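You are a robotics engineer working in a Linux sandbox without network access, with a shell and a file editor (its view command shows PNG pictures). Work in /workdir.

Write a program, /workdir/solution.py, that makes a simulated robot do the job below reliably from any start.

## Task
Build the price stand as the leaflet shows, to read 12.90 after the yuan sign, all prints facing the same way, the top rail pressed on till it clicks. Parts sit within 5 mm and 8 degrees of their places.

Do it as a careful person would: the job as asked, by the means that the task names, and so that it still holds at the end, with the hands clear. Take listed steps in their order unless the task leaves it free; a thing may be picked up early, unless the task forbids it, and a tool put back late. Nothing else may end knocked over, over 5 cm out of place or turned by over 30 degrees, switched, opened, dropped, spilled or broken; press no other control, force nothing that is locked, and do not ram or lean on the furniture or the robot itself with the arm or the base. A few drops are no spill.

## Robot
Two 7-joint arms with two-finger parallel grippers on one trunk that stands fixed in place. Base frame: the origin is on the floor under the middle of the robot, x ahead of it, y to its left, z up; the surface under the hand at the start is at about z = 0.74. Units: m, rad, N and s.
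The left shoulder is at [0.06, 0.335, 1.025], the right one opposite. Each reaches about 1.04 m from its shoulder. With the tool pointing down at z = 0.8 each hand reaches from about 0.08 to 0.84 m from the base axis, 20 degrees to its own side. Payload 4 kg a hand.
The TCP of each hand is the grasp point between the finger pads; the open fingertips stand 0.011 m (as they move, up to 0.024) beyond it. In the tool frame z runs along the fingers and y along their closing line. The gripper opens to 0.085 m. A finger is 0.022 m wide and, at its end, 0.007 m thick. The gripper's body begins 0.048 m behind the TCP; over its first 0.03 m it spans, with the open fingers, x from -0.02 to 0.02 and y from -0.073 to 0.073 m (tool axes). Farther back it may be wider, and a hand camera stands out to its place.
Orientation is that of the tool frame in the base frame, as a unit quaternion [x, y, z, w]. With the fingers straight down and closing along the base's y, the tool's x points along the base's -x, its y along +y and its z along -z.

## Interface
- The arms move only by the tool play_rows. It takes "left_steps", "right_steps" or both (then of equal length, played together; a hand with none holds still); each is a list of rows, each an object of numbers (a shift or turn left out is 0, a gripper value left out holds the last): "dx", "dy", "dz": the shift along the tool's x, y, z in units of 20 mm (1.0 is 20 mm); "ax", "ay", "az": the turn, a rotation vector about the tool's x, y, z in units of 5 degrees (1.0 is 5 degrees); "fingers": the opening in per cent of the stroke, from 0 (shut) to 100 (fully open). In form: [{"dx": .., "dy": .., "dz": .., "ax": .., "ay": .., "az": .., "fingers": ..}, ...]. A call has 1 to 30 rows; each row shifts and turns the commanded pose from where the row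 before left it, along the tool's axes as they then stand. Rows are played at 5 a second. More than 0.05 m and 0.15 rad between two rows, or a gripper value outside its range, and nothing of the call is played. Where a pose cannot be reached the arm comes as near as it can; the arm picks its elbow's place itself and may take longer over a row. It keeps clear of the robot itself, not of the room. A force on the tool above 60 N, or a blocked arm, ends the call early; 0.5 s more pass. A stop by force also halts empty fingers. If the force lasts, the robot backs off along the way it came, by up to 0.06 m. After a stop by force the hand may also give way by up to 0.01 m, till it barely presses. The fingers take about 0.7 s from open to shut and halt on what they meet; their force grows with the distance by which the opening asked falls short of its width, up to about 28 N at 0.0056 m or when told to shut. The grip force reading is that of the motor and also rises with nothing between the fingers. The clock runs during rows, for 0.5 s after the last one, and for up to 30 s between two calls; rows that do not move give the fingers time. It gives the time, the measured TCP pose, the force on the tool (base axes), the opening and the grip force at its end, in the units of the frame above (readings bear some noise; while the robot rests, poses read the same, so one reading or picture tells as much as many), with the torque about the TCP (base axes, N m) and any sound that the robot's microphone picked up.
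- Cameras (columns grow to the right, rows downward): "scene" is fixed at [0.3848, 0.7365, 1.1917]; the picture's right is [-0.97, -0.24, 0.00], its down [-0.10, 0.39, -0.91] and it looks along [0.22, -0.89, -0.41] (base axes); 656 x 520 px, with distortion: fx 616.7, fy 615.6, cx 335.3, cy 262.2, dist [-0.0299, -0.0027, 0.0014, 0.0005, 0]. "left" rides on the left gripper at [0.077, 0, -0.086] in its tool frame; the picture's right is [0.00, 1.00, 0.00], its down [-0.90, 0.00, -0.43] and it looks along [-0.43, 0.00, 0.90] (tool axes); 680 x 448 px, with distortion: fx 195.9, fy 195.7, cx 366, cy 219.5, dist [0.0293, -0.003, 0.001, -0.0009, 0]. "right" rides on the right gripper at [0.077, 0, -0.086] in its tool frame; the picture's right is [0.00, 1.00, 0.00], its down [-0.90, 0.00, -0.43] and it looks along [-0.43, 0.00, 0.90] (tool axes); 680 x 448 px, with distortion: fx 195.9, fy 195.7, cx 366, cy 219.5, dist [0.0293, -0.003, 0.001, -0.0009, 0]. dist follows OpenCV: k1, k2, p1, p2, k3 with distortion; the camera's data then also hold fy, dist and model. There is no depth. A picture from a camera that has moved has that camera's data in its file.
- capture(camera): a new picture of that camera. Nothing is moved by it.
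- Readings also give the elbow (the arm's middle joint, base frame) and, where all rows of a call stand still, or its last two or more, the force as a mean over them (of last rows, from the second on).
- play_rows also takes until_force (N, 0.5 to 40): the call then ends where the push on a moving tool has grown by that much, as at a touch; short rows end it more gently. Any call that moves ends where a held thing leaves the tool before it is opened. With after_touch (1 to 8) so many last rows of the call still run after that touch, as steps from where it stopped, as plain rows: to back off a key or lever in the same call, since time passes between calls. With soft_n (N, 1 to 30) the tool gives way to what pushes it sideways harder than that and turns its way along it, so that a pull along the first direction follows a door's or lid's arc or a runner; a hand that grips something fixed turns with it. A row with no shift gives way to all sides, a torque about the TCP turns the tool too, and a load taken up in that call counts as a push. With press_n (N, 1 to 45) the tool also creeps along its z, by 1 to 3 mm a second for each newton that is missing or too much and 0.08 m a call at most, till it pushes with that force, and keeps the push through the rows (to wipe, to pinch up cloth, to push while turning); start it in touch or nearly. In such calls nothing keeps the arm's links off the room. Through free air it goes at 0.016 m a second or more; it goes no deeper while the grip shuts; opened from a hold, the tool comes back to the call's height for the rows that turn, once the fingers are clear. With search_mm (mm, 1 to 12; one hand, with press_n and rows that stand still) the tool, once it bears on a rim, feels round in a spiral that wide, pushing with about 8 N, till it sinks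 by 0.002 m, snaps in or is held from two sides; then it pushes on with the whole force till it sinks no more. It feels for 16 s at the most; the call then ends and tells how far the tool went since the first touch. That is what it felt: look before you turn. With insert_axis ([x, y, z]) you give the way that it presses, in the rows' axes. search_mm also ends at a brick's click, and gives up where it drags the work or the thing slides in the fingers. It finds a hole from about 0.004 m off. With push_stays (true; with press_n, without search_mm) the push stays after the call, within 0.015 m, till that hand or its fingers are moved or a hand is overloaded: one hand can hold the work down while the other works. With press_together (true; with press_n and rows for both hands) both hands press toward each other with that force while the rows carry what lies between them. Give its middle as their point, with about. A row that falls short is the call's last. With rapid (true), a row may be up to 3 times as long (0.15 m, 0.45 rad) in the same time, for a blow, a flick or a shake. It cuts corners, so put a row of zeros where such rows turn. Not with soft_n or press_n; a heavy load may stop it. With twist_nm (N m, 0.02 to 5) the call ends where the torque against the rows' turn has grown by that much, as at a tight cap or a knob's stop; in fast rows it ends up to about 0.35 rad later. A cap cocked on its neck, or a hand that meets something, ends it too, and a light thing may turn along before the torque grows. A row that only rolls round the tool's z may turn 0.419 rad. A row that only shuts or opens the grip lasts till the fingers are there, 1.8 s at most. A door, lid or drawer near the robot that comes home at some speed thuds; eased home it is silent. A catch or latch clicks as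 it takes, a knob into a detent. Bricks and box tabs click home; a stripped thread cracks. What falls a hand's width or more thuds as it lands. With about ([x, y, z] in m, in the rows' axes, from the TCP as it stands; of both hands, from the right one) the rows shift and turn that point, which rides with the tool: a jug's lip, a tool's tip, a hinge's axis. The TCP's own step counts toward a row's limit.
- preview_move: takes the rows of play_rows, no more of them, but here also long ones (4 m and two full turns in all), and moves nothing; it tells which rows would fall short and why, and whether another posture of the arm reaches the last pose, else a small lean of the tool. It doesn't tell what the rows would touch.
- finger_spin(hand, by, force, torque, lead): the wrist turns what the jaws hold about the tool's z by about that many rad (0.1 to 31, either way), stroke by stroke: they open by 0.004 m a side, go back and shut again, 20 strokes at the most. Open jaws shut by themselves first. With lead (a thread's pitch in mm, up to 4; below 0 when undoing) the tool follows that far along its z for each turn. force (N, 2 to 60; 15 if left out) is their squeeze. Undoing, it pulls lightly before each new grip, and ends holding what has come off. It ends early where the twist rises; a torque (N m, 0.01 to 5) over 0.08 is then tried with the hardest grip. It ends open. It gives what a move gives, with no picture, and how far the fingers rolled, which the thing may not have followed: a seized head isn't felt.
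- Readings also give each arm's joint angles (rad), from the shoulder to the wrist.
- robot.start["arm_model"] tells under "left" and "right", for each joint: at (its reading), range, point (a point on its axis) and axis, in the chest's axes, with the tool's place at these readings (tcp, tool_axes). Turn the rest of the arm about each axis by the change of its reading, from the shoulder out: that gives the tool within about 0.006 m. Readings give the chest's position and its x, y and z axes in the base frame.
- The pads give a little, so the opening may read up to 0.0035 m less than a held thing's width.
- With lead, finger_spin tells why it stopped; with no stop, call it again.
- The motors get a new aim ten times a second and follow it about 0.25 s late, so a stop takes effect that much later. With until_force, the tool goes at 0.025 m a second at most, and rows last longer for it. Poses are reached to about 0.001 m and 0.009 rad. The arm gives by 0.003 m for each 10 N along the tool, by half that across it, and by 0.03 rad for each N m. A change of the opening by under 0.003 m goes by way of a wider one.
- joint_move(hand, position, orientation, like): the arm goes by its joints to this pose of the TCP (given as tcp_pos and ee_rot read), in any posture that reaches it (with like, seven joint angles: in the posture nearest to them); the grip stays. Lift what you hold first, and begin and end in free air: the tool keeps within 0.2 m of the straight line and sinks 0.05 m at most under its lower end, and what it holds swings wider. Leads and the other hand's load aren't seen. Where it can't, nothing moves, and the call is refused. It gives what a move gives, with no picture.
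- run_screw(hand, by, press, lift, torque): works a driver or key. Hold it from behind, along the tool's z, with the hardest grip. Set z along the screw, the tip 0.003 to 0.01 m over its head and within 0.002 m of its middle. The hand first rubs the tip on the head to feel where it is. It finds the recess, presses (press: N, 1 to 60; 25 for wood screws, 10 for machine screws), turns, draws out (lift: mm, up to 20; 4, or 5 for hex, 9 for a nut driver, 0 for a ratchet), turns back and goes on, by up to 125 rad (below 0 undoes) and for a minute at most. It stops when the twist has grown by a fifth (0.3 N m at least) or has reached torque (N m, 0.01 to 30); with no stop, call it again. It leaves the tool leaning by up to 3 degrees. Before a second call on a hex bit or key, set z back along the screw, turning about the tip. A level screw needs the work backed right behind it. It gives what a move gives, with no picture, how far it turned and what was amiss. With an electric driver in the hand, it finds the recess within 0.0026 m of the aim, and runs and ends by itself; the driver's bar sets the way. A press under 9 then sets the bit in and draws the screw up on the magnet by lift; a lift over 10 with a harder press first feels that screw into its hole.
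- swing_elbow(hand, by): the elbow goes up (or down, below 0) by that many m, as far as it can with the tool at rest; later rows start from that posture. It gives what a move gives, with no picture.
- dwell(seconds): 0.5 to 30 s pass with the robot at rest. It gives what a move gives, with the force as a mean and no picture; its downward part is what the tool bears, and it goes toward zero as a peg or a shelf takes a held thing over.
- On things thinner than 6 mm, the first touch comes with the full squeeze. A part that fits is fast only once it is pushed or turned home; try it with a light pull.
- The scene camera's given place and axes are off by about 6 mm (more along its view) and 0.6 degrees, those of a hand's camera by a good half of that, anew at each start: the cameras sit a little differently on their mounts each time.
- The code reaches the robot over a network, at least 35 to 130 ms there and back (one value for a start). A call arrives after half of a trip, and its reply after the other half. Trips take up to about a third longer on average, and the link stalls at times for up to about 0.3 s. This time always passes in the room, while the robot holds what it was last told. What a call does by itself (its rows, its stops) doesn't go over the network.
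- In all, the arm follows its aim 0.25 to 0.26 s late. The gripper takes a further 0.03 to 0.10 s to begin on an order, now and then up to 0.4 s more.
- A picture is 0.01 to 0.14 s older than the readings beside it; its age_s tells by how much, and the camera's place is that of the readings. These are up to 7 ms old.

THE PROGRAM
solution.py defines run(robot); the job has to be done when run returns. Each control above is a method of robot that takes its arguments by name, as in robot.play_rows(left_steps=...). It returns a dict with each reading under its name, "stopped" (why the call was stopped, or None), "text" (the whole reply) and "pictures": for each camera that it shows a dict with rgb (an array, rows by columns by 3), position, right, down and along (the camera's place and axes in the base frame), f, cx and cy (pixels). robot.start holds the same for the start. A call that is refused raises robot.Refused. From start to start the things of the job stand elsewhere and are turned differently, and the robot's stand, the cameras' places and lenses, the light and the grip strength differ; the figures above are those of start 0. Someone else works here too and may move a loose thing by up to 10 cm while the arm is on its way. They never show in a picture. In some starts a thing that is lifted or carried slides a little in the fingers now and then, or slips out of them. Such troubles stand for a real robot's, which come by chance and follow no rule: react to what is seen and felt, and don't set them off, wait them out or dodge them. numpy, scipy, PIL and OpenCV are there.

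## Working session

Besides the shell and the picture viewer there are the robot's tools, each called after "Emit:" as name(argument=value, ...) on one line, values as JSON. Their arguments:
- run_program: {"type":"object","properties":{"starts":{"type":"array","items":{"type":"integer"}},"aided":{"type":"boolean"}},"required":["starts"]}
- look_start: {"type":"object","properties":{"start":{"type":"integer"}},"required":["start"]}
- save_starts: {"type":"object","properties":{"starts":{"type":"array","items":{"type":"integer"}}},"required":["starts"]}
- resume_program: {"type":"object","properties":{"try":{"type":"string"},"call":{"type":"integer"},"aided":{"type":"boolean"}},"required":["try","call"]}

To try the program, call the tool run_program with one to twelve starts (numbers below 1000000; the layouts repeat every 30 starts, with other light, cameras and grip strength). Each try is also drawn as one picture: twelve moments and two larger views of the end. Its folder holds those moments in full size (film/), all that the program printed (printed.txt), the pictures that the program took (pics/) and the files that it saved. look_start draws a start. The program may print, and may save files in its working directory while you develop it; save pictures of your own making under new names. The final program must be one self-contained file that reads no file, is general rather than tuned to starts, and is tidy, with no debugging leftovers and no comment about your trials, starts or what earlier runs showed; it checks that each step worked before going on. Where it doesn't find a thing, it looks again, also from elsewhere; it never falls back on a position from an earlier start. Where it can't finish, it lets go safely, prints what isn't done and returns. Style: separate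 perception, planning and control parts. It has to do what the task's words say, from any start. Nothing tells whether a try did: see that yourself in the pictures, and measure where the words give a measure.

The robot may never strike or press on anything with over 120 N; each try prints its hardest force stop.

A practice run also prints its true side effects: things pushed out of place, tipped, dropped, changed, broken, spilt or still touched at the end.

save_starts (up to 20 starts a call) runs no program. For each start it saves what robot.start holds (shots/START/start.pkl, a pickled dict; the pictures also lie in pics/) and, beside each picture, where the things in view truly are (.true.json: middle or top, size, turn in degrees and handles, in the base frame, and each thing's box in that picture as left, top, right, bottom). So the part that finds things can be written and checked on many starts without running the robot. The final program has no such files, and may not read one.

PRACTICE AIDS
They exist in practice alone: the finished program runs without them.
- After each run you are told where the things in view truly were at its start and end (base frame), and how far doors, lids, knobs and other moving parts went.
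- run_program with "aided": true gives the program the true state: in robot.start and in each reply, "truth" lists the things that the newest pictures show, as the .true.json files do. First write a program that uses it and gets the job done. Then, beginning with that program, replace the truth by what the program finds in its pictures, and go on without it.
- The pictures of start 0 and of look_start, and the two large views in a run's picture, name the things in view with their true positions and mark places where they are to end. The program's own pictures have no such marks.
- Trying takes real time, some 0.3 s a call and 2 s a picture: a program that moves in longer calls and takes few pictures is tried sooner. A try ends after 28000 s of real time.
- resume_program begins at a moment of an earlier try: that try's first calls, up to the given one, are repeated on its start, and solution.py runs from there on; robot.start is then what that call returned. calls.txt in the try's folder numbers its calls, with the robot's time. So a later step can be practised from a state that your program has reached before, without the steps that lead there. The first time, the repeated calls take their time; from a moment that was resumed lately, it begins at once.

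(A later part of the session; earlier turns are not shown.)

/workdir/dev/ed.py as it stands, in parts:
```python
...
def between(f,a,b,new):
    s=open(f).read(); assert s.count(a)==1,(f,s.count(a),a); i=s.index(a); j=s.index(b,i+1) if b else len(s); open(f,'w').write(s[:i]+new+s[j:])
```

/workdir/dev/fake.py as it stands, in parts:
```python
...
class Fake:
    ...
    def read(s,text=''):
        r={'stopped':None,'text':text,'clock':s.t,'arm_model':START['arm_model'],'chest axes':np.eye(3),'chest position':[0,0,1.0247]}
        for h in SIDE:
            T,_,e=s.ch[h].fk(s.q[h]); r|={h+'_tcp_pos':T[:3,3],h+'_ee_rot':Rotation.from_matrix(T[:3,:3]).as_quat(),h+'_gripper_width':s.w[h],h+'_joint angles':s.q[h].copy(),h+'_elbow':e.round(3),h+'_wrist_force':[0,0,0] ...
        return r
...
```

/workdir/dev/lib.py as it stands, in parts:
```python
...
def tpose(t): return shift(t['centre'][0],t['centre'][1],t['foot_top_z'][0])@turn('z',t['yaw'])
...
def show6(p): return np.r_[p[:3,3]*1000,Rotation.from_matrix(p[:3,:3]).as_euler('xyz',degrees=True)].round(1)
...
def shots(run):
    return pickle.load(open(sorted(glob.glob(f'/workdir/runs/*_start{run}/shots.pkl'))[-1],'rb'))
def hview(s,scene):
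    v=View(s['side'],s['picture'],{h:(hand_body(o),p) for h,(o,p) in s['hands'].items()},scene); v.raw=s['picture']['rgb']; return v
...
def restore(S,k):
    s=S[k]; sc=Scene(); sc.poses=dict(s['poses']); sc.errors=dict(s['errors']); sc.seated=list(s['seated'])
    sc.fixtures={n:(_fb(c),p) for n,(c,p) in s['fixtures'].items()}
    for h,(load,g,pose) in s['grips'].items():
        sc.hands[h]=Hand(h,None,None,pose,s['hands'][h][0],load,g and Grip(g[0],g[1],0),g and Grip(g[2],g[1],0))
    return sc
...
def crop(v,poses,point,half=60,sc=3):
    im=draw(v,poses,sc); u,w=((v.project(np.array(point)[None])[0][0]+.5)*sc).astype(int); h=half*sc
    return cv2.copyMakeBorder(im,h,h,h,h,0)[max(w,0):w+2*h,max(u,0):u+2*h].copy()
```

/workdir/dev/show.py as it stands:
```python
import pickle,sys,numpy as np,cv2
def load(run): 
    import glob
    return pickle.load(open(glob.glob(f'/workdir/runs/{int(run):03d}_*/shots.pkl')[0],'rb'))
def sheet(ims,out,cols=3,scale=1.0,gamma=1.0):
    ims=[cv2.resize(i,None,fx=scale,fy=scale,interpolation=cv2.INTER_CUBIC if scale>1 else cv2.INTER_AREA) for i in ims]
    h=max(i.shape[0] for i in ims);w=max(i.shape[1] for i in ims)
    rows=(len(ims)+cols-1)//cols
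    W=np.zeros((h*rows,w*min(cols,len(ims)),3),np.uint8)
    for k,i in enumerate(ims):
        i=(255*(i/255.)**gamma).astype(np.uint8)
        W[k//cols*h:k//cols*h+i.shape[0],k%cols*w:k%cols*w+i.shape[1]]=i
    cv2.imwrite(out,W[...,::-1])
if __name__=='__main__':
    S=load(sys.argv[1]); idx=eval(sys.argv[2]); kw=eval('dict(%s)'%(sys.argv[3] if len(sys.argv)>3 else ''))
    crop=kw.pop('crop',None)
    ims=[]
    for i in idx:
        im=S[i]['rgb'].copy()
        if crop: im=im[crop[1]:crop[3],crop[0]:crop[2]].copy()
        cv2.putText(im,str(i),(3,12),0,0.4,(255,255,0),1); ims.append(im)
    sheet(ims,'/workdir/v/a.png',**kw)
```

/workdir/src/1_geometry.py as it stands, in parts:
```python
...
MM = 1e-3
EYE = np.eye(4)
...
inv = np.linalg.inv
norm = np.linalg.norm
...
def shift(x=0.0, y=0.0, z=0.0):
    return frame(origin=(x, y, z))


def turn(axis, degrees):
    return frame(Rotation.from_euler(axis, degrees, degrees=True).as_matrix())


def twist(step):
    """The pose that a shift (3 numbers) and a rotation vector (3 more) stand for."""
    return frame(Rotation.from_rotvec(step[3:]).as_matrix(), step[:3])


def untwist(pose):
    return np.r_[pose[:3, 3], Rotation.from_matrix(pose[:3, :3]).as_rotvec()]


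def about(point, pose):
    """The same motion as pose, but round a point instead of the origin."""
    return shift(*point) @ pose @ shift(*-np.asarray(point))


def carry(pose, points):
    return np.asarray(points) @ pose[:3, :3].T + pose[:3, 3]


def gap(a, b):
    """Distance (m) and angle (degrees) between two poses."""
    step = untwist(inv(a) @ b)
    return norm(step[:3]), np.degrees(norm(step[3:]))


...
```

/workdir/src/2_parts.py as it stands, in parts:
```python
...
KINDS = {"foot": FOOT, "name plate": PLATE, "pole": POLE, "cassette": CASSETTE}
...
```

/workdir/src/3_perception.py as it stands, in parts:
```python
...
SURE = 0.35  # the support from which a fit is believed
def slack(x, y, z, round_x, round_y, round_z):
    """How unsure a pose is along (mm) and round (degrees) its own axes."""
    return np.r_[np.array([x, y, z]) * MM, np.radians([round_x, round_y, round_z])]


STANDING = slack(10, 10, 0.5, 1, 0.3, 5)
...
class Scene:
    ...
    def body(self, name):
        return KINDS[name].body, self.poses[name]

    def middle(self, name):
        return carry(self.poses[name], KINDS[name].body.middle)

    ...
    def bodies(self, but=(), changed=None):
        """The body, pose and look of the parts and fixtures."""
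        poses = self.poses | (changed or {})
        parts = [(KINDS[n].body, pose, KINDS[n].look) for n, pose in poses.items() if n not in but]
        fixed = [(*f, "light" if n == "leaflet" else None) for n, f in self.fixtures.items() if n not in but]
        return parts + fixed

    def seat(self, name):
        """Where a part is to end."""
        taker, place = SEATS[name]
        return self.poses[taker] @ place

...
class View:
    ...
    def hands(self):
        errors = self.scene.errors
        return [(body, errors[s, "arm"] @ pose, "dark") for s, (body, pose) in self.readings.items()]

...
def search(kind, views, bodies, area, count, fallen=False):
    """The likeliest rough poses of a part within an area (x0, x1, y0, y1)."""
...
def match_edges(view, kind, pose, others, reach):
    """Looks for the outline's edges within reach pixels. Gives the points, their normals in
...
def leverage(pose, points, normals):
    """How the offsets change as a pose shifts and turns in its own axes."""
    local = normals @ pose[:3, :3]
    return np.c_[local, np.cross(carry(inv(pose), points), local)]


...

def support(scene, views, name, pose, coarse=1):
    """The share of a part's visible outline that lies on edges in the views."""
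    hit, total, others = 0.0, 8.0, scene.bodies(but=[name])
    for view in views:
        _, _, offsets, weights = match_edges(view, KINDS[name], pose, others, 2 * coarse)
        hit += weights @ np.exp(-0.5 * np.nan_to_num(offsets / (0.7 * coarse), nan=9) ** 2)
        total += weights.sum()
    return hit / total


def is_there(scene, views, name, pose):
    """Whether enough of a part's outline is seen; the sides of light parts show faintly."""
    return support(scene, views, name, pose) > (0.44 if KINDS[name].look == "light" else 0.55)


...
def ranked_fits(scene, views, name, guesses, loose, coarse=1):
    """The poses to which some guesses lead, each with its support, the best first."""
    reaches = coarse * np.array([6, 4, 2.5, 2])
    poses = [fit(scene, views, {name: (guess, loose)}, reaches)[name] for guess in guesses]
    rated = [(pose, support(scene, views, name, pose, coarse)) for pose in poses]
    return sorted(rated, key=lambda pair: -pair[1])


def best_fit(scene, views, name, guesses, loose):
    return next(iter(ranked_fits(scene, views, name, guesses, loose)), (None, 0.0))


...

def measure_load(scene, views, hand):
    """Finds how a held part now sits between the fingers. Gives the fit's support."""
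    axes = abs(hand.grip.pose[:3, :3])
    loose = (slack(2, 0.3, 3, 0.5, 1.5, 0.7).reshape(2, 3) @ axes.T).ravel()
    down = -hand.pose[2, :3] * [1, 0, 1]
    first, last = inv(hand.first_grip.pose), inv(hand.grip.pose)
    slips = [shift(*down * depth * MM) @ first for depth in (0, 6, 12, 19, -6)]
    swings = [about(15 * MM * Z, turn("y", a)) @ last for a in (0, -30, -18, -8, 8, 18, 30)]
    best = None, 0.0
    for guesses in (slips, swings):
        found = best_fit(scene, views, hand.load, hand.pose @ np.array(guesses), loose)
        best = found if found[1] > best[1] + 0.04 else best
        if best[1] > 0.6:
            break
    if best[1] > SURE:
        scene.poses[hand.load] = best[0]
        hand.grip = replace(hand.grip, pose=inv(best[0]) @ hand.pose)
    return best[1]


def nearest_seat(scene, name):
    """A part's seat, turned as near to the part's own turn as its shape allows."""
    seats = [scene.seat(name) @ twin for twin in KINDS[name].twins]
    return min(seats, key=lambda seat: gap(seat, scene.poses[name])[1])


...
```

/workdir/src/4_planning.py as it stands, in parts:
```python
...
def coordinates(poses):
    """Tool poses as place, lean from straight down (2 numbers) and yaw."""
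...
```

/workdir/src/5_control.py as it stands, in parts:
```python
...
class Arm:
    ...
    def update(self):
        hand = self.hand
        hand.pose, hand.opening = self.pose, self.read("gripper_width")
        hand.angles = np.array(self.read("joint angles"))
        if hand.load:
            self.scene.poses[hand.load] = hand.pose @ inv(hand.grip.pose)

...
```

View /workdir/v/a.png

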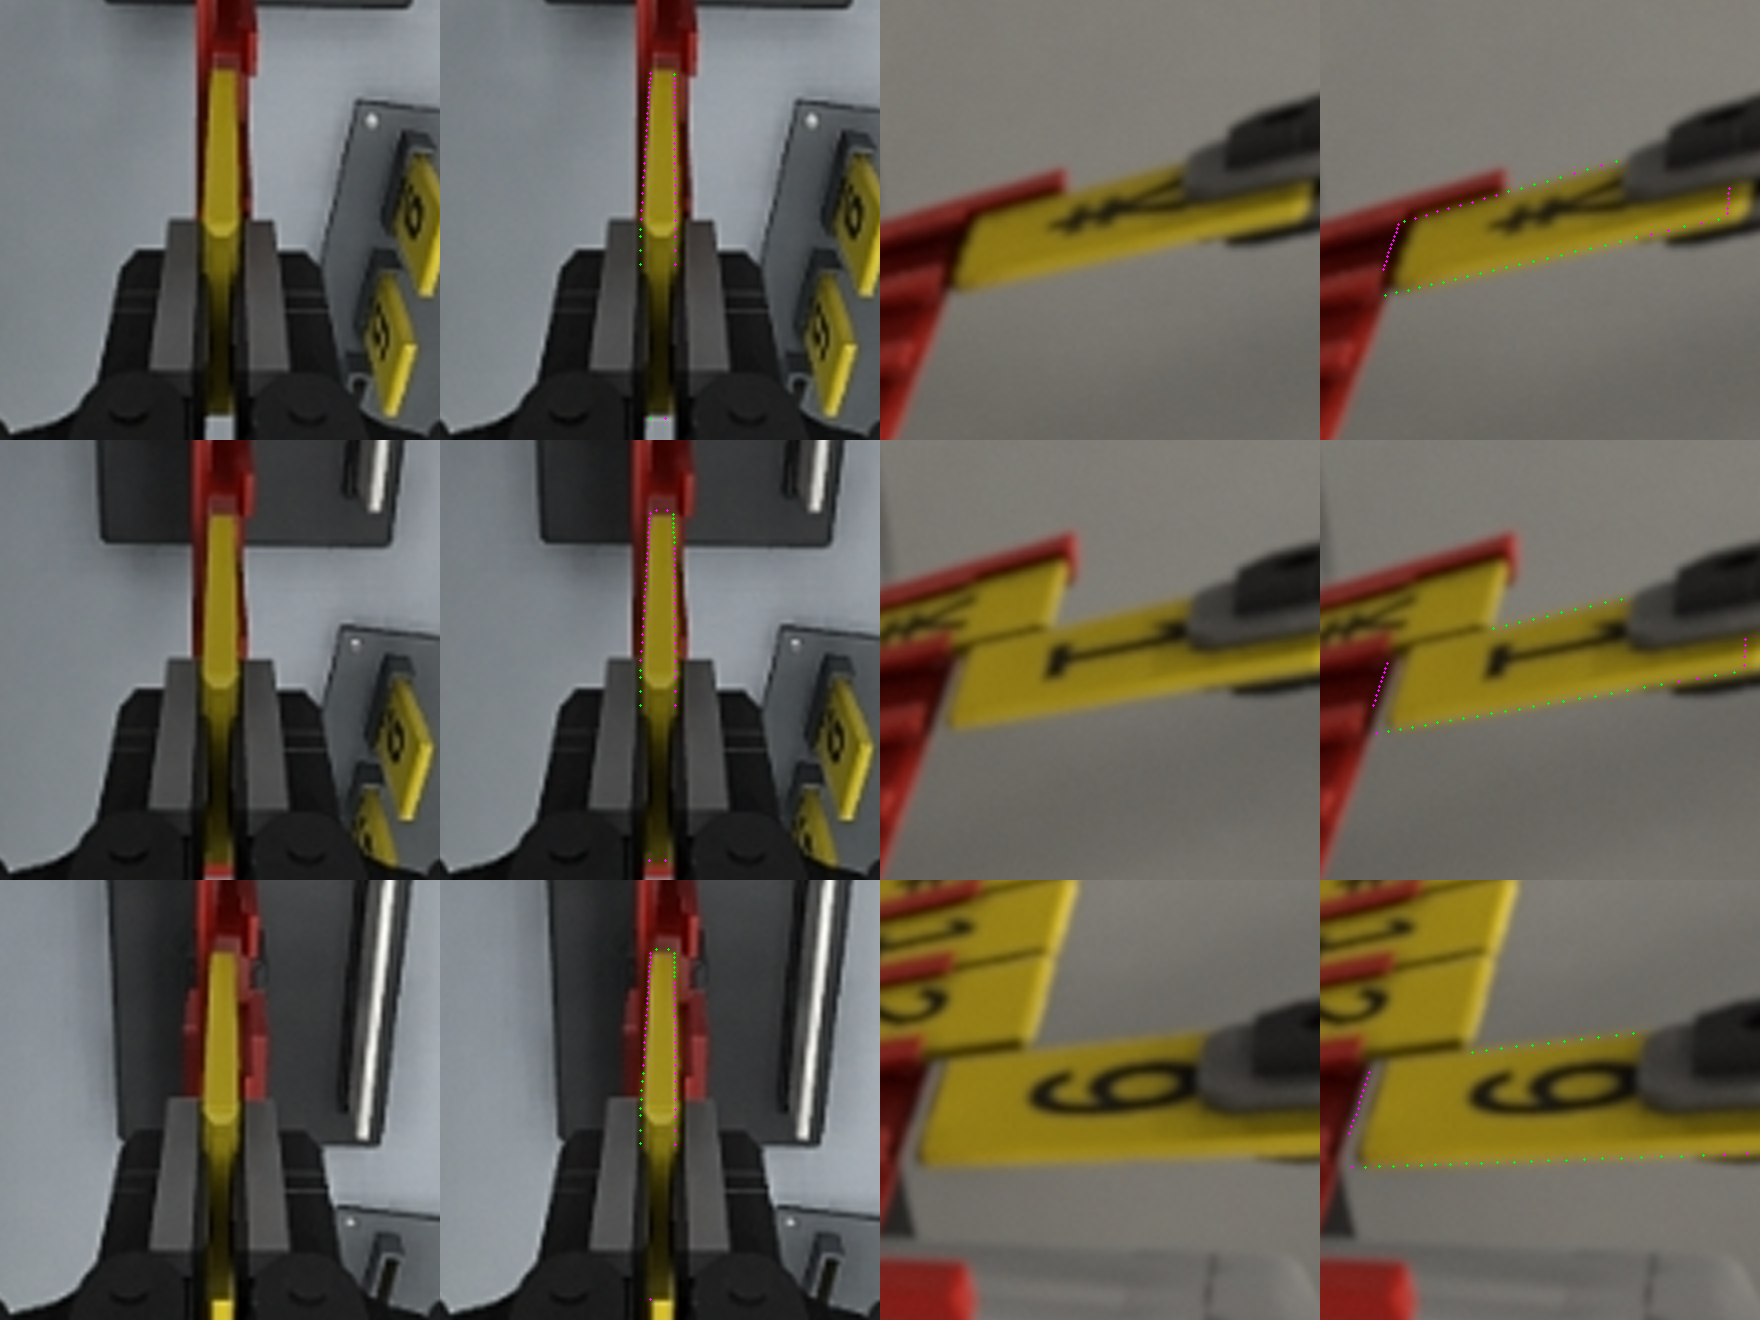

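```bash
cd /workdir && cat > dev/t21.py <<'E'
exec(open('/workdir/dev/lib.py').read())
S=shots(int(sys.argv[1]))
def campose(v,sc,names,prior=slack(3,3,3,.6,.6,.6)):
    key=(v.side,'camera'); e0=sc.errors[key].copy()
    for reach in (4,3,2,2):
        rows=[]
        for n in names:
            P,N,o,w=match_edges(v,KINDS[n],sc.poses[n],sc.bodies(but=[n]),reach)
            rows.append(np.c_[-leverage(v.pose,P,N),o,w][np.isfinite(o)])
        R=np.concatenate(rows); A,o,w=R[:,:6],R[:,6],R[:,7]; st=np.zeros(6); d=untwist(inv(e0)@sc.errors[key])
        for s in (.6,.3,.2,.2):
            T=A.T*w/(1+((o-A@st)/(s*reach))**2); st=np.linalg.solve(T@A+np.diag(prior**-2),T@o-d*prior**-2)
        sc.errors[key]=sc.errors[key]@twist(st)
    return len(o)
print({k:show6(e) for k,e in S[20]['errors'].items()})
for k in map(int,sys.argv[2:]):
    sc=restore(S,k); v=hview(S[k],sc)
    T={n:tpose(t) for n,t in S[k]['truth'].items() if n and n in KINDS and abs(t['foot_top_z'][1]-t['foot_top_z'][0]-KINDS[n].body.high[2])<.002}
    sc.poses|=T; p0=v.pose
    tgt=carry(sc.poses['foot'],.12*Z)
    n=campose(v,sc,[n for n in T if n not in ('pole','name plate')])
    p1=v.pose
    print(k,v.side,n,show6(sc.errors[v.side,'camera']),'tool',(coordinates(v.readings[v.side][1])*[1e3,1e3,1e3,57.3,57.3,57.3]).round(),'bias at stand',((carry(p0@inv(p1),tgt)-tgt)*1000).round(1))
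E
python3 dev/t21.py 245 0 1 2 3 4 5 6 7 8 9 11 12 13 19 20 33 34 43 44 74 75 76 77 102 103 134 135 160 161
```

```text
{('left', 'arm'): array([ 0.4,  0.7,  0.9, -0. , -0. , -0. ]), ('left', 'camera'): array([-2.3, -0.3, -1.5, -0.2,  0.1, -0.1]), ('right', 'arm'): array([-0.7, -0.8,  1.8,  0. , -0. ,  0. ]), ('right', 'camera'): array([ 1.3, -2.3, -1.2, -0.1, -0. , -0.4])}
0 left 743 [ 2.6  2.8  4.9  0.2 -0.7 -0.2] tool [499. 200. 951.   8. -29.  15.] bias at stand [-3.2 -1.4 -1.7]
1 left 627 [ 0.4  1.3 -1.4 -0.4 -0.1 -0.3] tool [630. 170. 949.   5. -19.  15.] bias at stand [-1.4 -0.  -2.9]
2 left 495 [-3.4  1.  -2.2 -0.1 -0.1 -0.2] tool [599. 120. 952.   0.  -0.  90.] bias at stand [-4.1 -0.3 -2.2]
3 left 656 [-3.8 -1.6 -2.3 -0.1  0.3 -0.1] tool [520. 201. 949.  -0. -10. 180.] bias at stand [-2.8 -3.  -2.7]
4 left 574 [-2.7  1.8 -0.9  0.  -0.3  0. ] tool [471.  79. 950. -25.   0.  90.] bias at stand [-3.5 -1.6 -1.4]
5 right 1052 [ 0.4 -0.4 -0.6 -0.1  0.1 -0.3] tool [ 498. -200.  951.   -8.  -29.  -15.] bias at stand [ 1.2 -1.2  0.3]
6 right 869 [ 1.2 -1.2 -1.5 -0.3  0.  -0.3] tool [ 630. -171.  949.   -5.  -19.  -15.] bias at stand [ 1.4 -1.2  0.1]
7 right 771 [ 1.4  2.  -1.1  0.6  0.2 -0.3] tool [ 600. -119.  951.   -0.   -0.  -90.] bias at stand [-1.6 -0.3 -1.9]
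8 right 1147 [ 2.2 -3.5 -1.2 -0.1 -0.3 -0.4] tool [ 520. -200.  949.    0.  -10. -180.] bias at stand [-2.5  0.9 -1.4]
9 right 573 [ 1.6 -2.  -2.6 -0.1  0.1 -0.4] tool [470. -80. 950.  25.   0. -90.] bias at stand [-2.1 -2.4 -2.8]
11 right 315 [-3.8 -1.  -0.4 -0.1  0.5 -0.5] tool [580.  10. 858.  -0.   0.  90.] bias at stand [-4.3 -0.8 -0.7]
12 right 421 [ 0.1 -2.8 -0.8 -0.1 -0.1 -0.5] tool [348.   9. 859.   0.  -0.  90.] bias at stand [-1.3  0.   0.2]
13 right 263 [-2.2 -2.1 -2.1  0.1  0.2 -0.5] tool [ 412.  103.  823.  -13.   -7. -180.] bias at stand [-1.1 -3.4 -0.5]
19 left 260 [-5.2 -1.7 -2.  -0.5  0.4 -0.2] tool [504. -29. 824.   0.   0.  97.] bias at stand [-2.7  1.2 -0.3]
20 right 570 [-2.3 -2.1  0.  -0.3  0.2 -0.3] tool [ 653. -152.  931.   26.   15.   60.] bias at stand [-2.7 -0.2  0.7]
33 left 396 [-4.5 -1.8 -1.8 -0.4  0.3 -0.2] tool [451. -36. 885.   2.   0.  97.] bias at stand [-2.   0.8  0.1]
34 right 582 [-2.  -2.   0.1 -0.3  0.2 -0.3] tool [ 653. -152.  931.   26.   15.   60.] bias at stand [-2.6 -0.3  0.7]
43 left 471 [-3.4 -2.  -1.8 -0.4  0.1 -0.5] tool [443. -34. 927.  -1.  -0.  97.] bias at stand [-1.4  0.8  0. ]
44 right 755 [-1.8 -0.8  1.2  0.2  0.1 -0.3] tool [ 653. -152.  931.   26.   15.   60.] bias at stand [-2.6 -0.6  2.1]
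74 right 801 [ 2.  -2.2 -0.3  0.   0.3 -0.3] tool [ 460. -115.  973.    0.   -0.  -83.] bias at stand [-1.7 -0.3  0.7]
75 left 919 [-5.7 -0.4 -1.8 -0.1  0.2 -0.1] tool [524. 201. 874. -42.   1. 150.] bias at stand [-2.4 -1.9  1.5]
76 right 535 [ 1.7 -0.5  0.1  0.3  0.3 -0.4] tool [ 460. -116.  962.    1.    0.  -82.] bias at stand [-1.4  0.8  0.2]
77 left 626 [-4.6  0.2 -2.  -0.   0.  -0.1] tool [524. 200. 874. -42.   1. 150.] bias at stand [-1.7 -1.7  1.3]
102 right 407 [ 2.8 -2.  -0.9 -0.1  0.2 -0.4] tool [455. -76. 963.   2.  -0. -82.] bias at stand [-2.1 -0.   0.1]
103 left 648 [-4.4  0.4 -1.4  0.1 -0.1 -0. ] tool [524. 200. 874. -42.   1. 150.] bias at stand [-1.5 -1.5  2.1]
134 right 365 [ 2.2 -2.5 -1.7 -0.2  0.2 -0.6] tool [446.   3. 966.   1.   1. -83.] bias at stand [-2.  -0.5 -0.6]
135 left 623 [-4.7 -1.3 -0.8 -0.1  0.2 -0.1] tool [524. 201. 874. -42.   1. 150.] bias at stand [-1.9 -0.4  1.8]
160 right 345 [ 3.4 -2.4 -1.6 -0.   0.  -0.6] tool [442.  44. 980.   1.  -0. -83.] bias at stand [-2.4 -0.8 -0.2]
161 left 584 [-6.1 -2.1 -0.2 -0.1  0.4 -0. ] tool [522. 199. 873. -42.   0. 150.] bias at stand [-2.6 -0.2  1.8]
```

```bash
cd /workdir && cat > dev/t22.py <<'E'
exec(open('/workdir/dev/lib.py').read())
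S=shots(245); ims=[]
for k,n in [(51,'tile yuan'),(58,'tile yuan'),(72,'tile yuan'),(96,'tile 1'),(118,'tile 2'),(31,'pole')]:
    sc=restore(S,k); v=hview(S[k],sc)
    p=sc.poses[n]
    mid=carry(p,KINDS[n].body.middle)
    p2,sh=best_fit(sc,[v],n,[p],.3*STANDING)
    P,N,o,w=match_edges(v,KINDS[n],p2,sc.bodies(but=[n]),2)
    print(k,sh,len(o),w.sum(),np.isnan(o).sum(),o.round(1))
    ims.append(crop(v,{},mid,44,5)); ims.append(crop(v,{n:p2},mid,44,5))
sheet(ims,'/workdir/v/a.png',4,1)
E
python3 dev/t22.py
```

```text
51 0.34279441297408647 70 41.852688 0 [ 1.4  1.4  1.4  1.5  1.6  1.6  1.7  1.7  1.6  1.6  1.7  1.7  1.6  1.5  1.5  1.5  1.5  1.2  1.1  0.9  0.9  1.   0.8  0.6  0.4  0.4  0.7  0.9  1.8  1.9  1.9  1.5  1.5  1.6  1.6  1.3  1.3  1.3  1.3
  1.3  1.2  1.2  1.2  1.2  1.2  1.2  1.2  1.2  1.2  1.1  0.6  0.2  0.2  0.2  0.1 -0.1  0.6  0.5  0.6  0.6  0.4  0.5  0.6  1.6  1.6  1.6  0.7  0.5  0.7  0.8]
58 0.2752672874552855 70 41.598167 0 [1.1 1.1 1.2 1.3 1.4 1.5 1.5 1.5 1.5 1.5 1.4 1.4 1.4 1.4 1.5 1.5 1.4 1.3 1.  1.  0.9 1.2 1.  0.8 0.7 0.3 0.8 0.8 1.6 1.5 1.5 0.8 0.8 0.9 1.  0.8 0.7 0.6 0.8 0.8 0.8 0.9 0.9 0.9 0.8 0.8 0.9 0.8 0.8
 0.7 0.4 0.4 0.3 0.3 0.4 0.4 1.4 1.5 1.6 1.4 1.3 1.  1.1 1.9 2.1 2.2 1.7 1.6 1.8 1.8]
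72 0.5084338485463145 71 42.656425 0 [ 1.9  1.9  2.   2.1  2.2  2.2  2.2  2.2  2.2  2.2  2.3  2.4  2.5  2.5  0.2  0.2  0.1 -0.1 -0.3 -0.3 -0.2 -0.1  0.2  0.7  1.7  0.9  1.2  1.7  3.3  3.1  2.1  1.7  2.3  2.3  2.   0.5  0.5  0.6  0.6
  0.6  0.5  0.6  0.6  0.5  0.2  0.1 -0.4 -0.4 -0.4 -0.3 -0.3 -0.1 -0.1 -0.4 -0.1  0.   0.2  0.2  0.2  0.1  0.1  0.   0.1  0.4  0.6  0.6  0.4  0.4  0.5 -0.8  0.1]
96 0.5692454260157063 72 43.562973 1 [ nan  2.5  2.4  2.4  2.3  2.3  2.2  2.1  2.1  2.   1.9  1.6  1.4  1.4  1.3  1.3  1.2  1.   1.   0.9  1.   1.4  1.2  1.2  1.2  1.1  0.6  0.4  0.4  0.3  0.3  0.2  0.3  0.  -0.1  0.2  0.2  0.2  0.1
  0.1  0.1  0.2  0.2  0.3  0.3  0.2  0.2  0.3  0.4  0.3  0.4  0.5  0.4  0.4  0.3  0.3  0.5  0.7  0.8  0.8  0.7  0.  -0.  -0.   0.1  0.1  0.2  0.2  0.3  0.4  0.1  0.1]
118 0.4060865360991151 71 42.766167 0 [0.9 0.8 0.8 0.8 0.8 0.9 0.9 0.9 0.9 0.8 0.8 0.8 0.7 0.7 0.6 0.6 0.3 0.3 0.3 0.3 0.  0.8 0.8 0.8 0.7 0.5 0.6 0.9 1.4 1.5 1.6 1.3 0.9 0.9 1.  1.5 1.5 1.5 1.5 1.5 1.6 1.6 1.5 1.5 1.4 1.5 1.5 1.4 1.3
 1.3 1.3 1.2 0.8 0.3 0.2 0.3 0.8 0.9 0.9 0.7 0.6 0.5 0.6 1.6 2.  2.1 1.  0.6 0.7 0.8 0. ]
31 0.4659611992589613 76 49.706745 10 [-1.2 -1.  -1.  -1.  -1.1 -1.1 -1.  -0.  -0.  -0.  -0.1 -0.2 -0.3 -0.2 -0.2 -0.1  0.1  0.3  0.3  0.5  nan  nan  nan  nan  nan  nan  nan  nan  nan  nan -1.2 -1.8 -1.8 -1.8 -1.8 -1.9 -1.9 -1.9 -0.3
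 -0.3 -0.2 -0.2 -0.3 -0.3 -0.4 -0.3 -0.2 -0.  -0.1 -0.2 -0.2  0.   0.1  0.   0.  -0.   0.1  0.1  0.1  0.1 -0.  -2.1 -1.1 -0.9 -0.8 -0.7 -0.8 -0.8 -0.9 -0.5 -0.3 -0.3 -0.2 -0.3 -0.4 -0.6]
```

View /workdir/v/a.png

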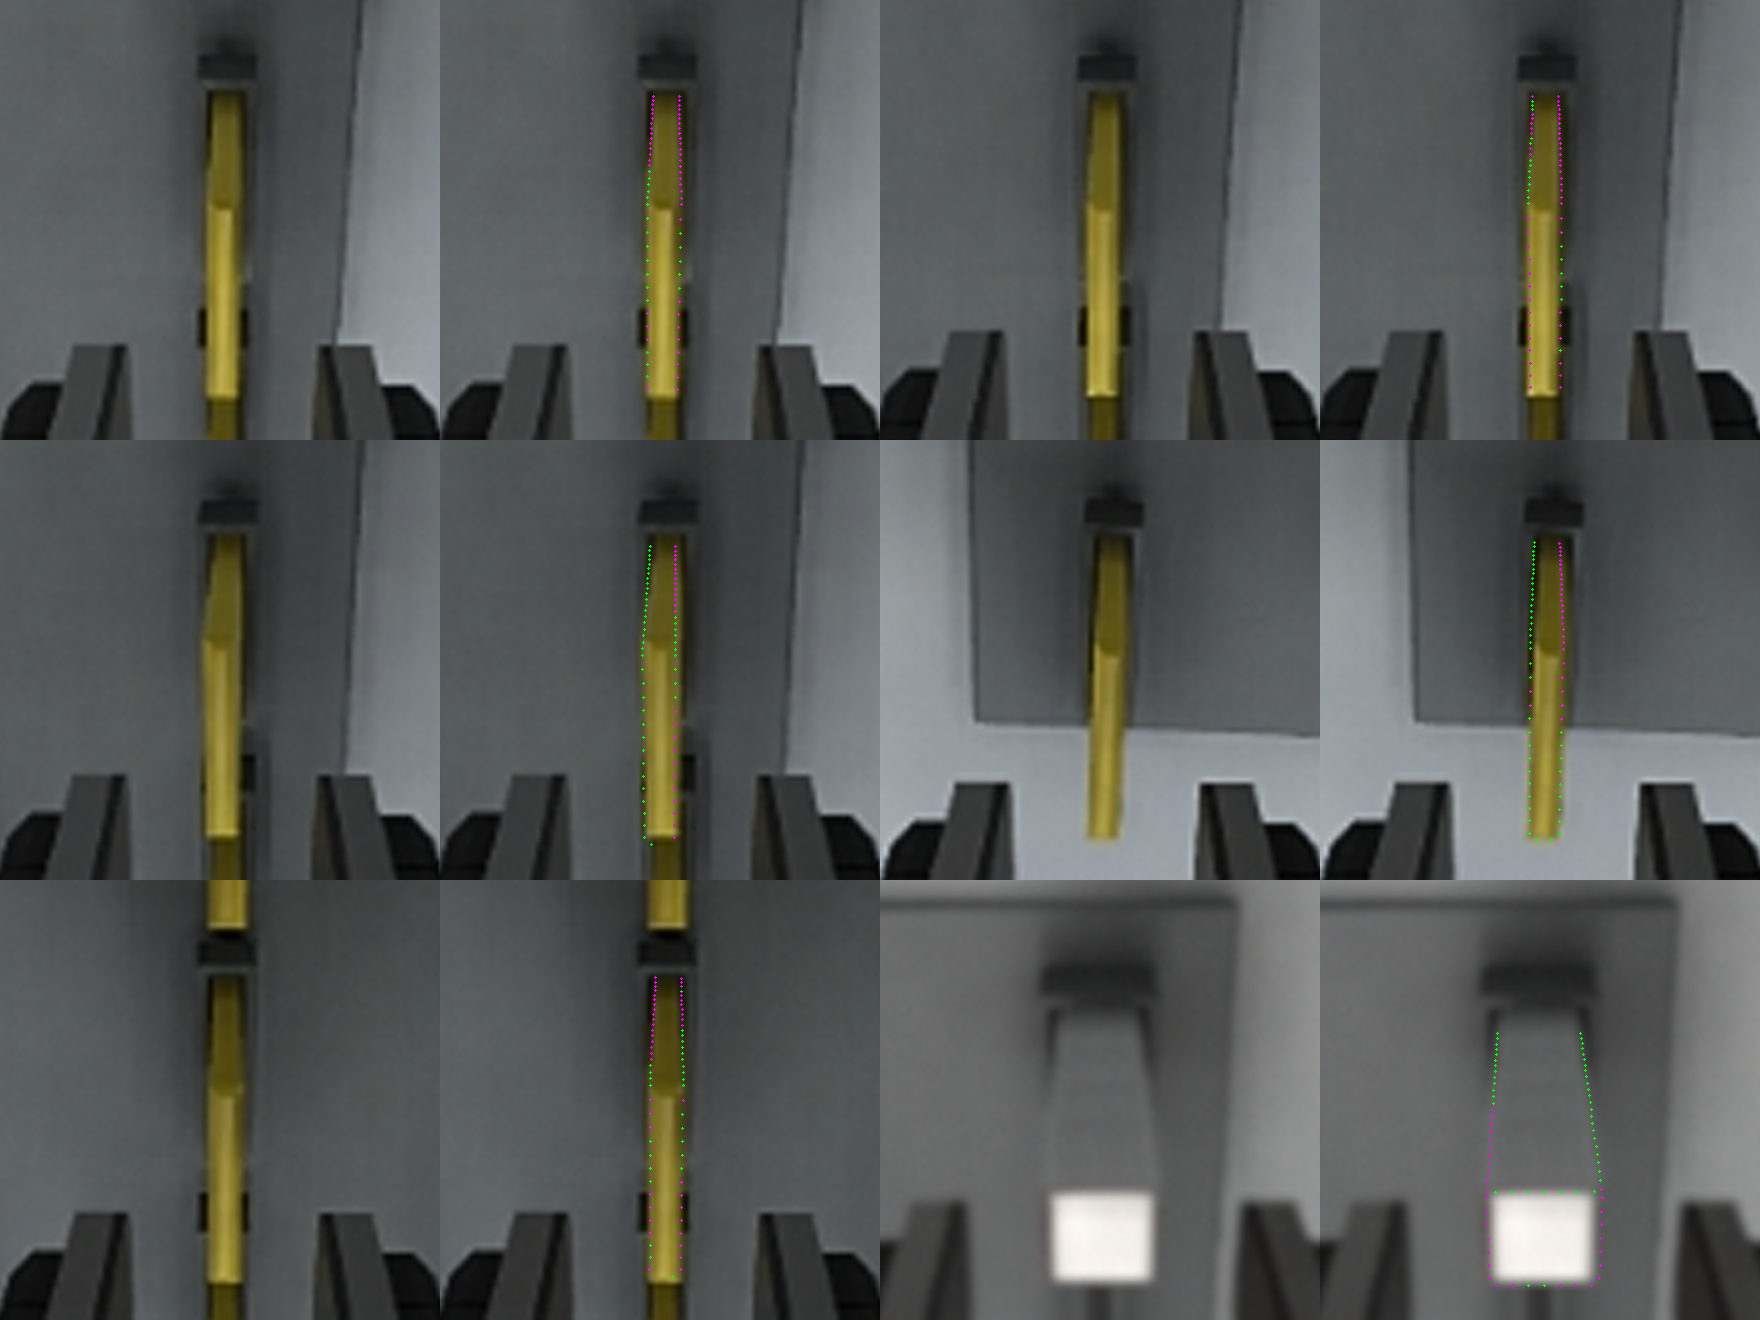

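```bash
cd /workdir && cat dev/ed.py && cat > /tmp/e1.py <<'E'
exec(open('/workdir/dev/ed.py').read())
between(V,'def support(','def is_there(','''def tally(scene, views, name, pose, coarse=1):
    """How much of a part's outline lies on edges in the views, and how much is in sight."""
    hit, total, others = 0.0, 0.0, scene.bodies(but=[name])
    for view in views:
        _, normals, offsets, weights = match_edges(view, KINDS[name], pose, others, 2 * coarse)
        blur = coarse * np.hypot(0.55, 0.6 * MM * norm(normals, axis=1))
        hit += weights @ np.exp(-0.5 * np.nan_to_num(offsets / blur, nan=9) ** 2)
        total += weights.sum()
    return hit, total


def support(scene, views, name, pose, coarse=1):
    """The share of a part's outline that lies on edges; low if little of it is in sight."""
    hit, total = tally(scene, views, name, pose, coarse)
    return hit / (total + 8)


''')
between(V,'def measure_load(','def nearest_seat(','''def measure_load(scene, views, hand, anew=True):
    """Finds how a held part now sits between the fingers; anew, also if it has slid or swung
    far. Gives the fit's support."""
    name, axes = hand.load, abs(hand.grip.pose[:3, :3])
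    loose = (slack(2, 0.3, 3, 0.5, 1.5, 0.7).reshape(2, 3) @ axes.T).ravel()
    down, last = -hand.pose[2, :3] * [1, 0, 1], inv(hand.grip.pose)
    moves = [EYE]
    if anew:
        moves += [shift(*down * depth * MM) for depth in (-12, -6, 6, 12, 19)]
        moves += [about(15 * MM * Z, turn("y", angle)) for angle in (-30, -18, -8, 8, 18, 30)]

    def merit(pose):
        hit, total = tally(scene, views, name, pose)
        distance, angle = gap(pose, hand.pose @ last)
        return hit - 0.5 * total - min(distance / (2 * MM), 3) - min(angle / 2, 4)

    fits = ranked_fits(scene, views, name, hand.pose @ np.array(moves) @ last, loose)
    pose, share = max(fits, key=lambda pair: merit(pair[0]))
    if share > SURE:
        scene.poses[name] = pose
        hand.grip = replace(hand.grip, pose=inv(pose) @ hand.pose)
    return share


''')
E
python3 /tmp/e1.py; cat > dev/t23.py <<'E'
exec(open('/workdir/dev/lib.py').read())
S=shots(int(sys.argv[1]))
import re
L=[l for l in open(sorted(glob.glob(f'/workdir/runs/*_start{sys.argv[1]}/log.txt'))[-1]) if ' load ' in l]
for l in L:
    ks=eval(re.search(r'\[[\d, ]+\]',l).group())
    if len(ks)<2: continue
    out=[]
    for mv in (EYE,shift(z=-.007),shift(z=-.016),about(.015*Z,turn('y',14))):
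        sc=restore(S,ks[0]); V=[hview(S[k],sc) for k in ks]
        h=[h for h in sc.hands.values() if h.load][0]; n=h.load
        T={}; [T.update(S[k]['truth']) for k in ks]
        if n not in T: break
        nxt=S[min(ks[1]+1,len(S)-1)]['poses']
        for m in sc.seated:
            if m in nxt: sc.poses[m]=nxt[m]
        ref=inv(h.first_grip.pose)
        h.grip=replace(h.grip,pose=inv(mv@ref)); sc.poses[n]=h.pose@mv@ref
        t=time.time(); sh=measure_load(sc,V,h)
        e=(sc.middle(n)-T[n]['centre'])*1000
        out.append('%.2f (%4.1f %4.1f %5.1f|%4.1f)'%(sh,*e,gap(inv(h.grip.pose),ref)[1]))
    print(n[-5:],ks,'h%3.0f'%((T[n]['centre'][2]-carry(sc.seat(n),KINDS[n].body.middle)[2]-KINDS[n].depth)*1000) if n in T else '',*out,'%.1fs'%(time.time()-t))
E
OMP_NUM_THREADS=1 python3 dev/t23.py 245
```

```text
G,P,V,L,C,J=['/workdir/src/%s.py'%n for n in '1_geometry 2_parts 3_perception 4_planning 5_control 6_job'.split()]
def sub(f,a,b):
    s=open(f).read(); assert s.count(a)==1,(f,s.count(a),a); open(f,'w').write(s.replace(a,b))
def between(f,a,b,new):
    s=open(f).read(); assert s.count(a)==1,(f,s.count(a),a); i=s.index(a); j=s.index(b,i+1) if b else len(s); open(f,'w').write(s[:i]+new+s[j:])
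plate [19, 20] h 18 0.73 (-1.4 -1.9   2.8| 0.2) 0.73 (-1.4 -1.9   3.2| 0.2) 0.73 (-1.3 -2.4   4.6| 1.3) 0.73 (-1.4 -2.4   0.6| 4.5) 1.0s
plate [21, 22] h -0 0.68 (-1.0 -0.5   4.6| 0.8) 0.68 (-1.0 -0.5   4.9| 0.8) 0.69 (-1.0 -0.5   4.2| 0.7) 0.67 (-0.9 -2.4  -4.8|13.4) 0.8s
plate [23, 24] h -0 0.67 (-1.2 -1.1   1.8| 0.5) 0.67 (-1.1 -0.8  -0.2| 0.8) 0.68 (-1.0 -0.8   0.6| 0.7) 0.71 (-0.9 -3.6  -1.1| 5.9) 0.5s
plate [25, 26] h -8 0.68 (-0.9 -3.3   2.5| 0.8) 0.68 (-0.9 -1.0   2.4| 0.8) 0.67 (-0.9 -3.1   2.2| 0.9) 0.61 (-0.8 -2.8   0.1|13.8) 0.7s
pole [33, 34] h 18 0.58 (-2.3 -1.5   3.0| 0.2) 0.58 (-2.2 -1.6   3.1| 0.1) 0.56 (-2.3 -1.4   2.8| 0.2) 0.52 (-1.8 -2.1   2.6| 1.8) 0.7s
pole [35, 36] h -1 0.57 (-1.5 -1.6   3.9| 0.4) 0.56 (-1.4 -1.7   4.1| 0.5) 0.57 (-1.5 -1.4   3.7| 0.3) 0.55 (-1.3 -1.4  -1.5| 5.3) 0.8s
pole [37, 38] h-36 0.54 (-1.8  1.8  -1.4| 1.4) 0.53 (-1.4 -1.0   4.3| 1.0) 0.57 (-1.9  2.7  -2.9| 1.9) 0.59 (-1.1 -2.5  -0.1| 5.6) 0.7s
sette [43, 44] h 14 0.75 (-1.0 -1.7   2.2| 0.6) 0.74 (-1.0 -1.9   1.8| 0.3) 0.74 (-1.0 -1.9   1.8| 0.3) 0.74 (-1.0 -1.9   1.9| 0.4) 1.6s
sette [45, 46] h  2 0.81 (-0.9 -1.9   1.2| 0.2) 0.81 (-0.8 -1.9   1.3| 0.1) 0.81 (-0.8 -1.9   1.2| 0.2) 0.80 (-0.9 -2.0   1.1| 0.3) 1.6s
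sette [47, 48] h-30 0.81 (-1.4 -1.4   2.1| 0.4) 0.81 (-1.5 -1.2   1.9| 0.4) 0.81 (-1.5 -1.4   2.0| 0.4) 0.80 (-1.5 -1.4   1.7| 0.6) 1.8s
 yuan [74, 75] h 11 0.63 (-1.7  0.2   3.0| 1.4) 0.63 (-1.7  0.1   2.9| 1.3) 0.62 (-1.7  0.1   2.8| 1.3) 0.59 (-1.8  0.9   2.9| 4.2) 0.8s
 yuan [76, 77] h -0 0.53 (-1.9 -1.9 -12.4| 0.7) 0.54 (-1.9 -1.9 -12.3| 0.7) 0.50 (-1.7 -1.0   0.6| 1.0) 0.52 (-1.7 -0.6   0.6| 4.1) 0.7s
 yuan [78, 79] h 15 0.72 (-1.5  0.1   4.6| 1.2) 0.71 (-1.6  0.2   4.3| 1.3) 0.72 (-1.6  0.1   4.2| 1.2) 0.65 (-1.6  0.5   2.6| 3.9) 0.8s
 yuan [80, 81] h -0 0.54 (-0.7  0.3   1.1| 1.7) 0.54 (-0.7  0.3   1.1| 1.8) 0.54 (-0.7  0.1   1.2| 2.1) 0.57 (-0.7  0.3   1.5| 4.2) 0.9s
 yuan [82, 83] h-46 0.33 (-1.7 -1.3  -0.7| 0.0) 0.27 (-1.7 -1.6   6.3| 0.0) 0.32 (-1.8 -1.9  15.3| 0.0) 0.30 (-2.5  4.3   0.2|14.0) 0.8s
 yuan [84, 85] h 12 0.52 (-2.1 -0.9   2.7| 0.7) 0.52 (-2.2 -1.1   2.7| 0.8) 0.55 (-2.2 -1.3   2.7| 0.9) 0.54 (-1.8  0.3   3.0| 4.2) 0.8s
 yuan [86, 87] h  0 0.52 (-2.1 -1.4 -11.8| 0.7) 0.53 (-2.1 -1.4 -11.7| 0.7) 0.48 (-1.8 -0.6   4.4| 1.2) 0.44 (-1.7  0.3   3.5| 4.0) 0.7s
 yuan [88, 89] h 22 0.59 (-1.4 -0.7   3.6| 0.8) 0.59 (-1.3 -0.7   3.5| 0.8) 0.59 (-1.4 -0.7   3.7| 0.9) 0.59 (-1.1  0.3   3.5| 3.8) 0.9s
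 yuan [90, 91] h -1 0.53 (-1.0  0.2   1.4| 1.7) 0.54 (-1.0  0.3   1.5| 1.7) 0.54 (-1.0  0.4   1.1| 1.6) 0.54 (-1.0  0.6   1.8| 4.1) 0.8s
 yuan [92, 93] h-46 0.34 (-1.3 -1.9  -1.0| 0.0) 0.31 (-1.4 -2.0   6.0| 0.0) 0.34 (-1.5 -2.3  15.0| 0.0) 0.33 (-2.0  3.8  -0.2|14.0) 0.8s
ile 1 [98, 99] h 18 0.70 (-1.2  0.6   3.2| 1.0) 0.70 (-1.2  0.7   3.5| 1.1) 0.70 (-1.3  0.6   3.4| 1.0) 0.66 (-1.2  1.3   3.2| 3.5) 0.8s
ile 1 [100, 101] h -1 0.53 (-1.3 -0.7   0.9| 0.7) 0.53 (-1.2 -0.5   1.3| 0.6) 0.54 (-1.3 -0.7   1.1| 0.8) 0.54 (-1.0  0.1   2.0| 3.5) 0.9s
ile 1 [102, 103] h  1 0.65 (-0.9  0.3   4.1| 1.1) 0.65 (-0.9  0.3   4.3| 1.2) 0.65 (-0.9  0.1   4.0| 1.0) 0.60 (-0.9  0.7   4.2| 3.7) 0.9s
ile 1 [104, 105] h-45 0.37 (-1.8 -0.2   1.3| 0.2) 0.44 (-1.7 -0.6   1.7| 0.1) 0.38 (-1.6 -0.7  14.8| 0.3) 0.38 (-2.5  4.6  -1.8|13.9) 0.9s
ile 1 [106, 107] h 10 0.73 (-2.1 -0.7   4.3| 0.2) 0.75 (-2.1 -0.8   4.3| 0.5) 0.73 (-2.2 -1.0   4.2| 1.0) 0.73 (-2.2  0.1   4.3| 3.6) 0.8s
ile 1 [108, 109] h -1 0.61 (-1.1 -0.0   1.8| 0.9) 0.60 (-1.0  0.5   4.5| 1.2) 0.60 (-1.1 -0.0   2.3| 0.8) 0.61 (-0.9  0.8   3.1| 3.6) 0.9s
ile 1 [110, 111] h  1 0.61 (-2.2 -0.6   4.1| 0.5) 0.61 (-2.2 -0.4   4.1| 0.6) 0.61 (-2.2 -0.5   4.2| 0.6) 0.54 (-2.3 -0.0   3.8| 3.9) 0.9s
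ile 1 [112, 113] h 21 0.63 (-1.7  0.7   3.5| 0.9) 0.62 (-1.7  0.6   3.5| 0.9) 0.62 (-1.7  0.6   3.5| 0.9) 0.60 (-1.7  1.1   3.3| 3.5) 0.9s
ile 1 [114, 115] h-45 0.36 (-2.0  0.3   1.3| 0.2) 0.40 (-1.7  0.4   3.8| 0.5) 0.41 (-1.9  0.3   2.4| 0.5) 0.42 (-2.4  5.0   0.9|14.0) 0.8s
ile 2 [120, 121] h  9 0.66 (-1.7  0.1   2.8| 0.5) 0.67 (-1.8 -0.2   2.6| 0.5) 0.66 (-1.7  0.0   2.8| 0.5) 0.61 (-2.0 -0.2   1.9| 3.5) 0.9s
ile 2 [122, 123] h  0 0.65 (-1.7 -0.6   3.8| 0.6) 0.65 (-1.7 -0.6   3.9| 0.5) 0.65 (-1.7 -0.6   3.9| 0.6) 0.60 (-1.7 -0.2   3.9| 3.2) 1.0s
ile 2 [124, 125] h-45 0.55 (-1.9 -0.0   2.2| 0.4) 0.57 (-1.8  0.1   4.3| 0.2) 0.54 (-1.9  0.2   3.7| 0.1) 0.47 (-2.4  5.3   1.1|14.2) 0.9s
ile 9 [130, 131] h 14 0.69 (-1.6 -0.1   2.7| 0.6) 0.69 (-1.6 -0.1   2.8| 0.6) 0.69 (-1.6 -0.1   2.8| 0.6) 0.67 (-1.6  0.4   2.8| 2.1) 0.8s
ile 9 [132, 133] h -1 0.64 (-1.8 -0.7   1.2| 0.7) 0.65 (-1.8 -0.7   1.9| 0.6) 0.63 (-1.8 -0.7   2.1| 0.6) 0.66 (-1.6 -0.2   1.6| 2.7) 0.9s
ile 9 [134, 135] h  1 0.66 (-1.8 -0.1   3.7| 0.6) 0.66 (-1.7  0.0   3.8| 0.6) 0.66 (-1.9 -0.2   3.6| 0.6) 0.65 (-1.7  0.5   3.9| 2.9) 0.9s
ile 9 [136, 137] h  0 0.65 (-1.8 -0.7   0.6| 0.6) 0.63 (-1.7 -0.5   3.3| 0.7) 0.65 (-1.8 -0.7   0.7| 0.6) 0.61 (-1.7 -0.1   2.3| 3.0) 1.0s
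ile 9 [138, 139] h-36 0.55 (-1.5 -0.9   1.5| 0.1) 0.56 (-1.5 -0.8   1.5| 0.1) 0.55 (-1.5 -1.0   1.4| 0.1) 0.55 (-1.4 -2.0   1.9| 3.8) 0.8s
ile 0 [160, 161] h 15 0.72 (-2.2  0.3   3.5| 0.5) 0.72 (-2.2  0.3   3.5| 0.5) 0.72 (-2.2  0.3   3.5| 0.5) 0.70 (-2.0  0.6   3.5| 1.5) 0.9s
ile 0 [162, 163] h -1 0.62 (-2.3 -0.7   2.4| 0.6) 0.62 (-2.3 -0.7   2.4| 0.5) 0.62 (-2.3 -0.7   2.5| 0.6) 0.57 (-2.4  0.1   2.0| 3.8) 0.8s
ile 0 [164, 165] h-47 0.11 (-1.6 -1.0   0.3| 0.0) 0.19 (-1.6 -1.0   7.3| 0.0) 0.30 (-1.5 -1.0  16.3| 0.0) 0.10 (-2.3  4.7   0.8|14.0) 0.8s
 rail [170, 171] h 15 0.89 (-1.9  0.7   2.2| 0.6) 0.89 (-1.9  0.8   2.2| 0.6) 0.89 (-1.9  0.7   2.2| 0.6) 0.89 (-1.9  0.7   2.2| 0.8) 1.2s
 rail [172, 173] h  2 0.75 (-1.4  0.3   1.4| 0.4) 0.75 (-1.4  0.3   1.4| 0.4) 0.76 (-1.4  0.3   1.3| 0.4) 0.76 (-1.4  0.2   1.2| 0.7) 1.3s
 rail [174, 175] h -9 0.86 (-1.4  0.2   1.5| 0.5) 0.86 (-1.4  0.2   1.6| 0.4) 0.86 (-1.3  0.2   1.7| 0.5) 0.87 (-1.4  0.2   1.5| 0.6) 1.4s
star [180, 181] h -1 0.85 (-1.7  0.0   2.0| 0.2) 0.85 (-1.7  0.1   2.1| 0.2) 0.48 ( 1.2 -3.4  39.0| 0.4) 0.19 (-1.2  2.7  16.0|14.0) 1.0s
star [182, 183] h  1 0.85 (-1.6 -0.1   2.6| 0.4) 0.85 (-1.6 -0.1   2.6| 0.4) 0.39 ( 0.6 -2.6  39.6| 0.2) 0.21 (-1.2  3.1  16.5|14.0) 0.9s
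star [184, 185] h-14 0.86 (-1.8 -0.8   2.3| 0.4) 0.86 (-1.8 -0.7   2.3| 0.4) 0.19 (-0.3 -1.1  31.9| 0.0) 0.35 (-2.6  2.7  -2.4| 8.5) 1.1s
```

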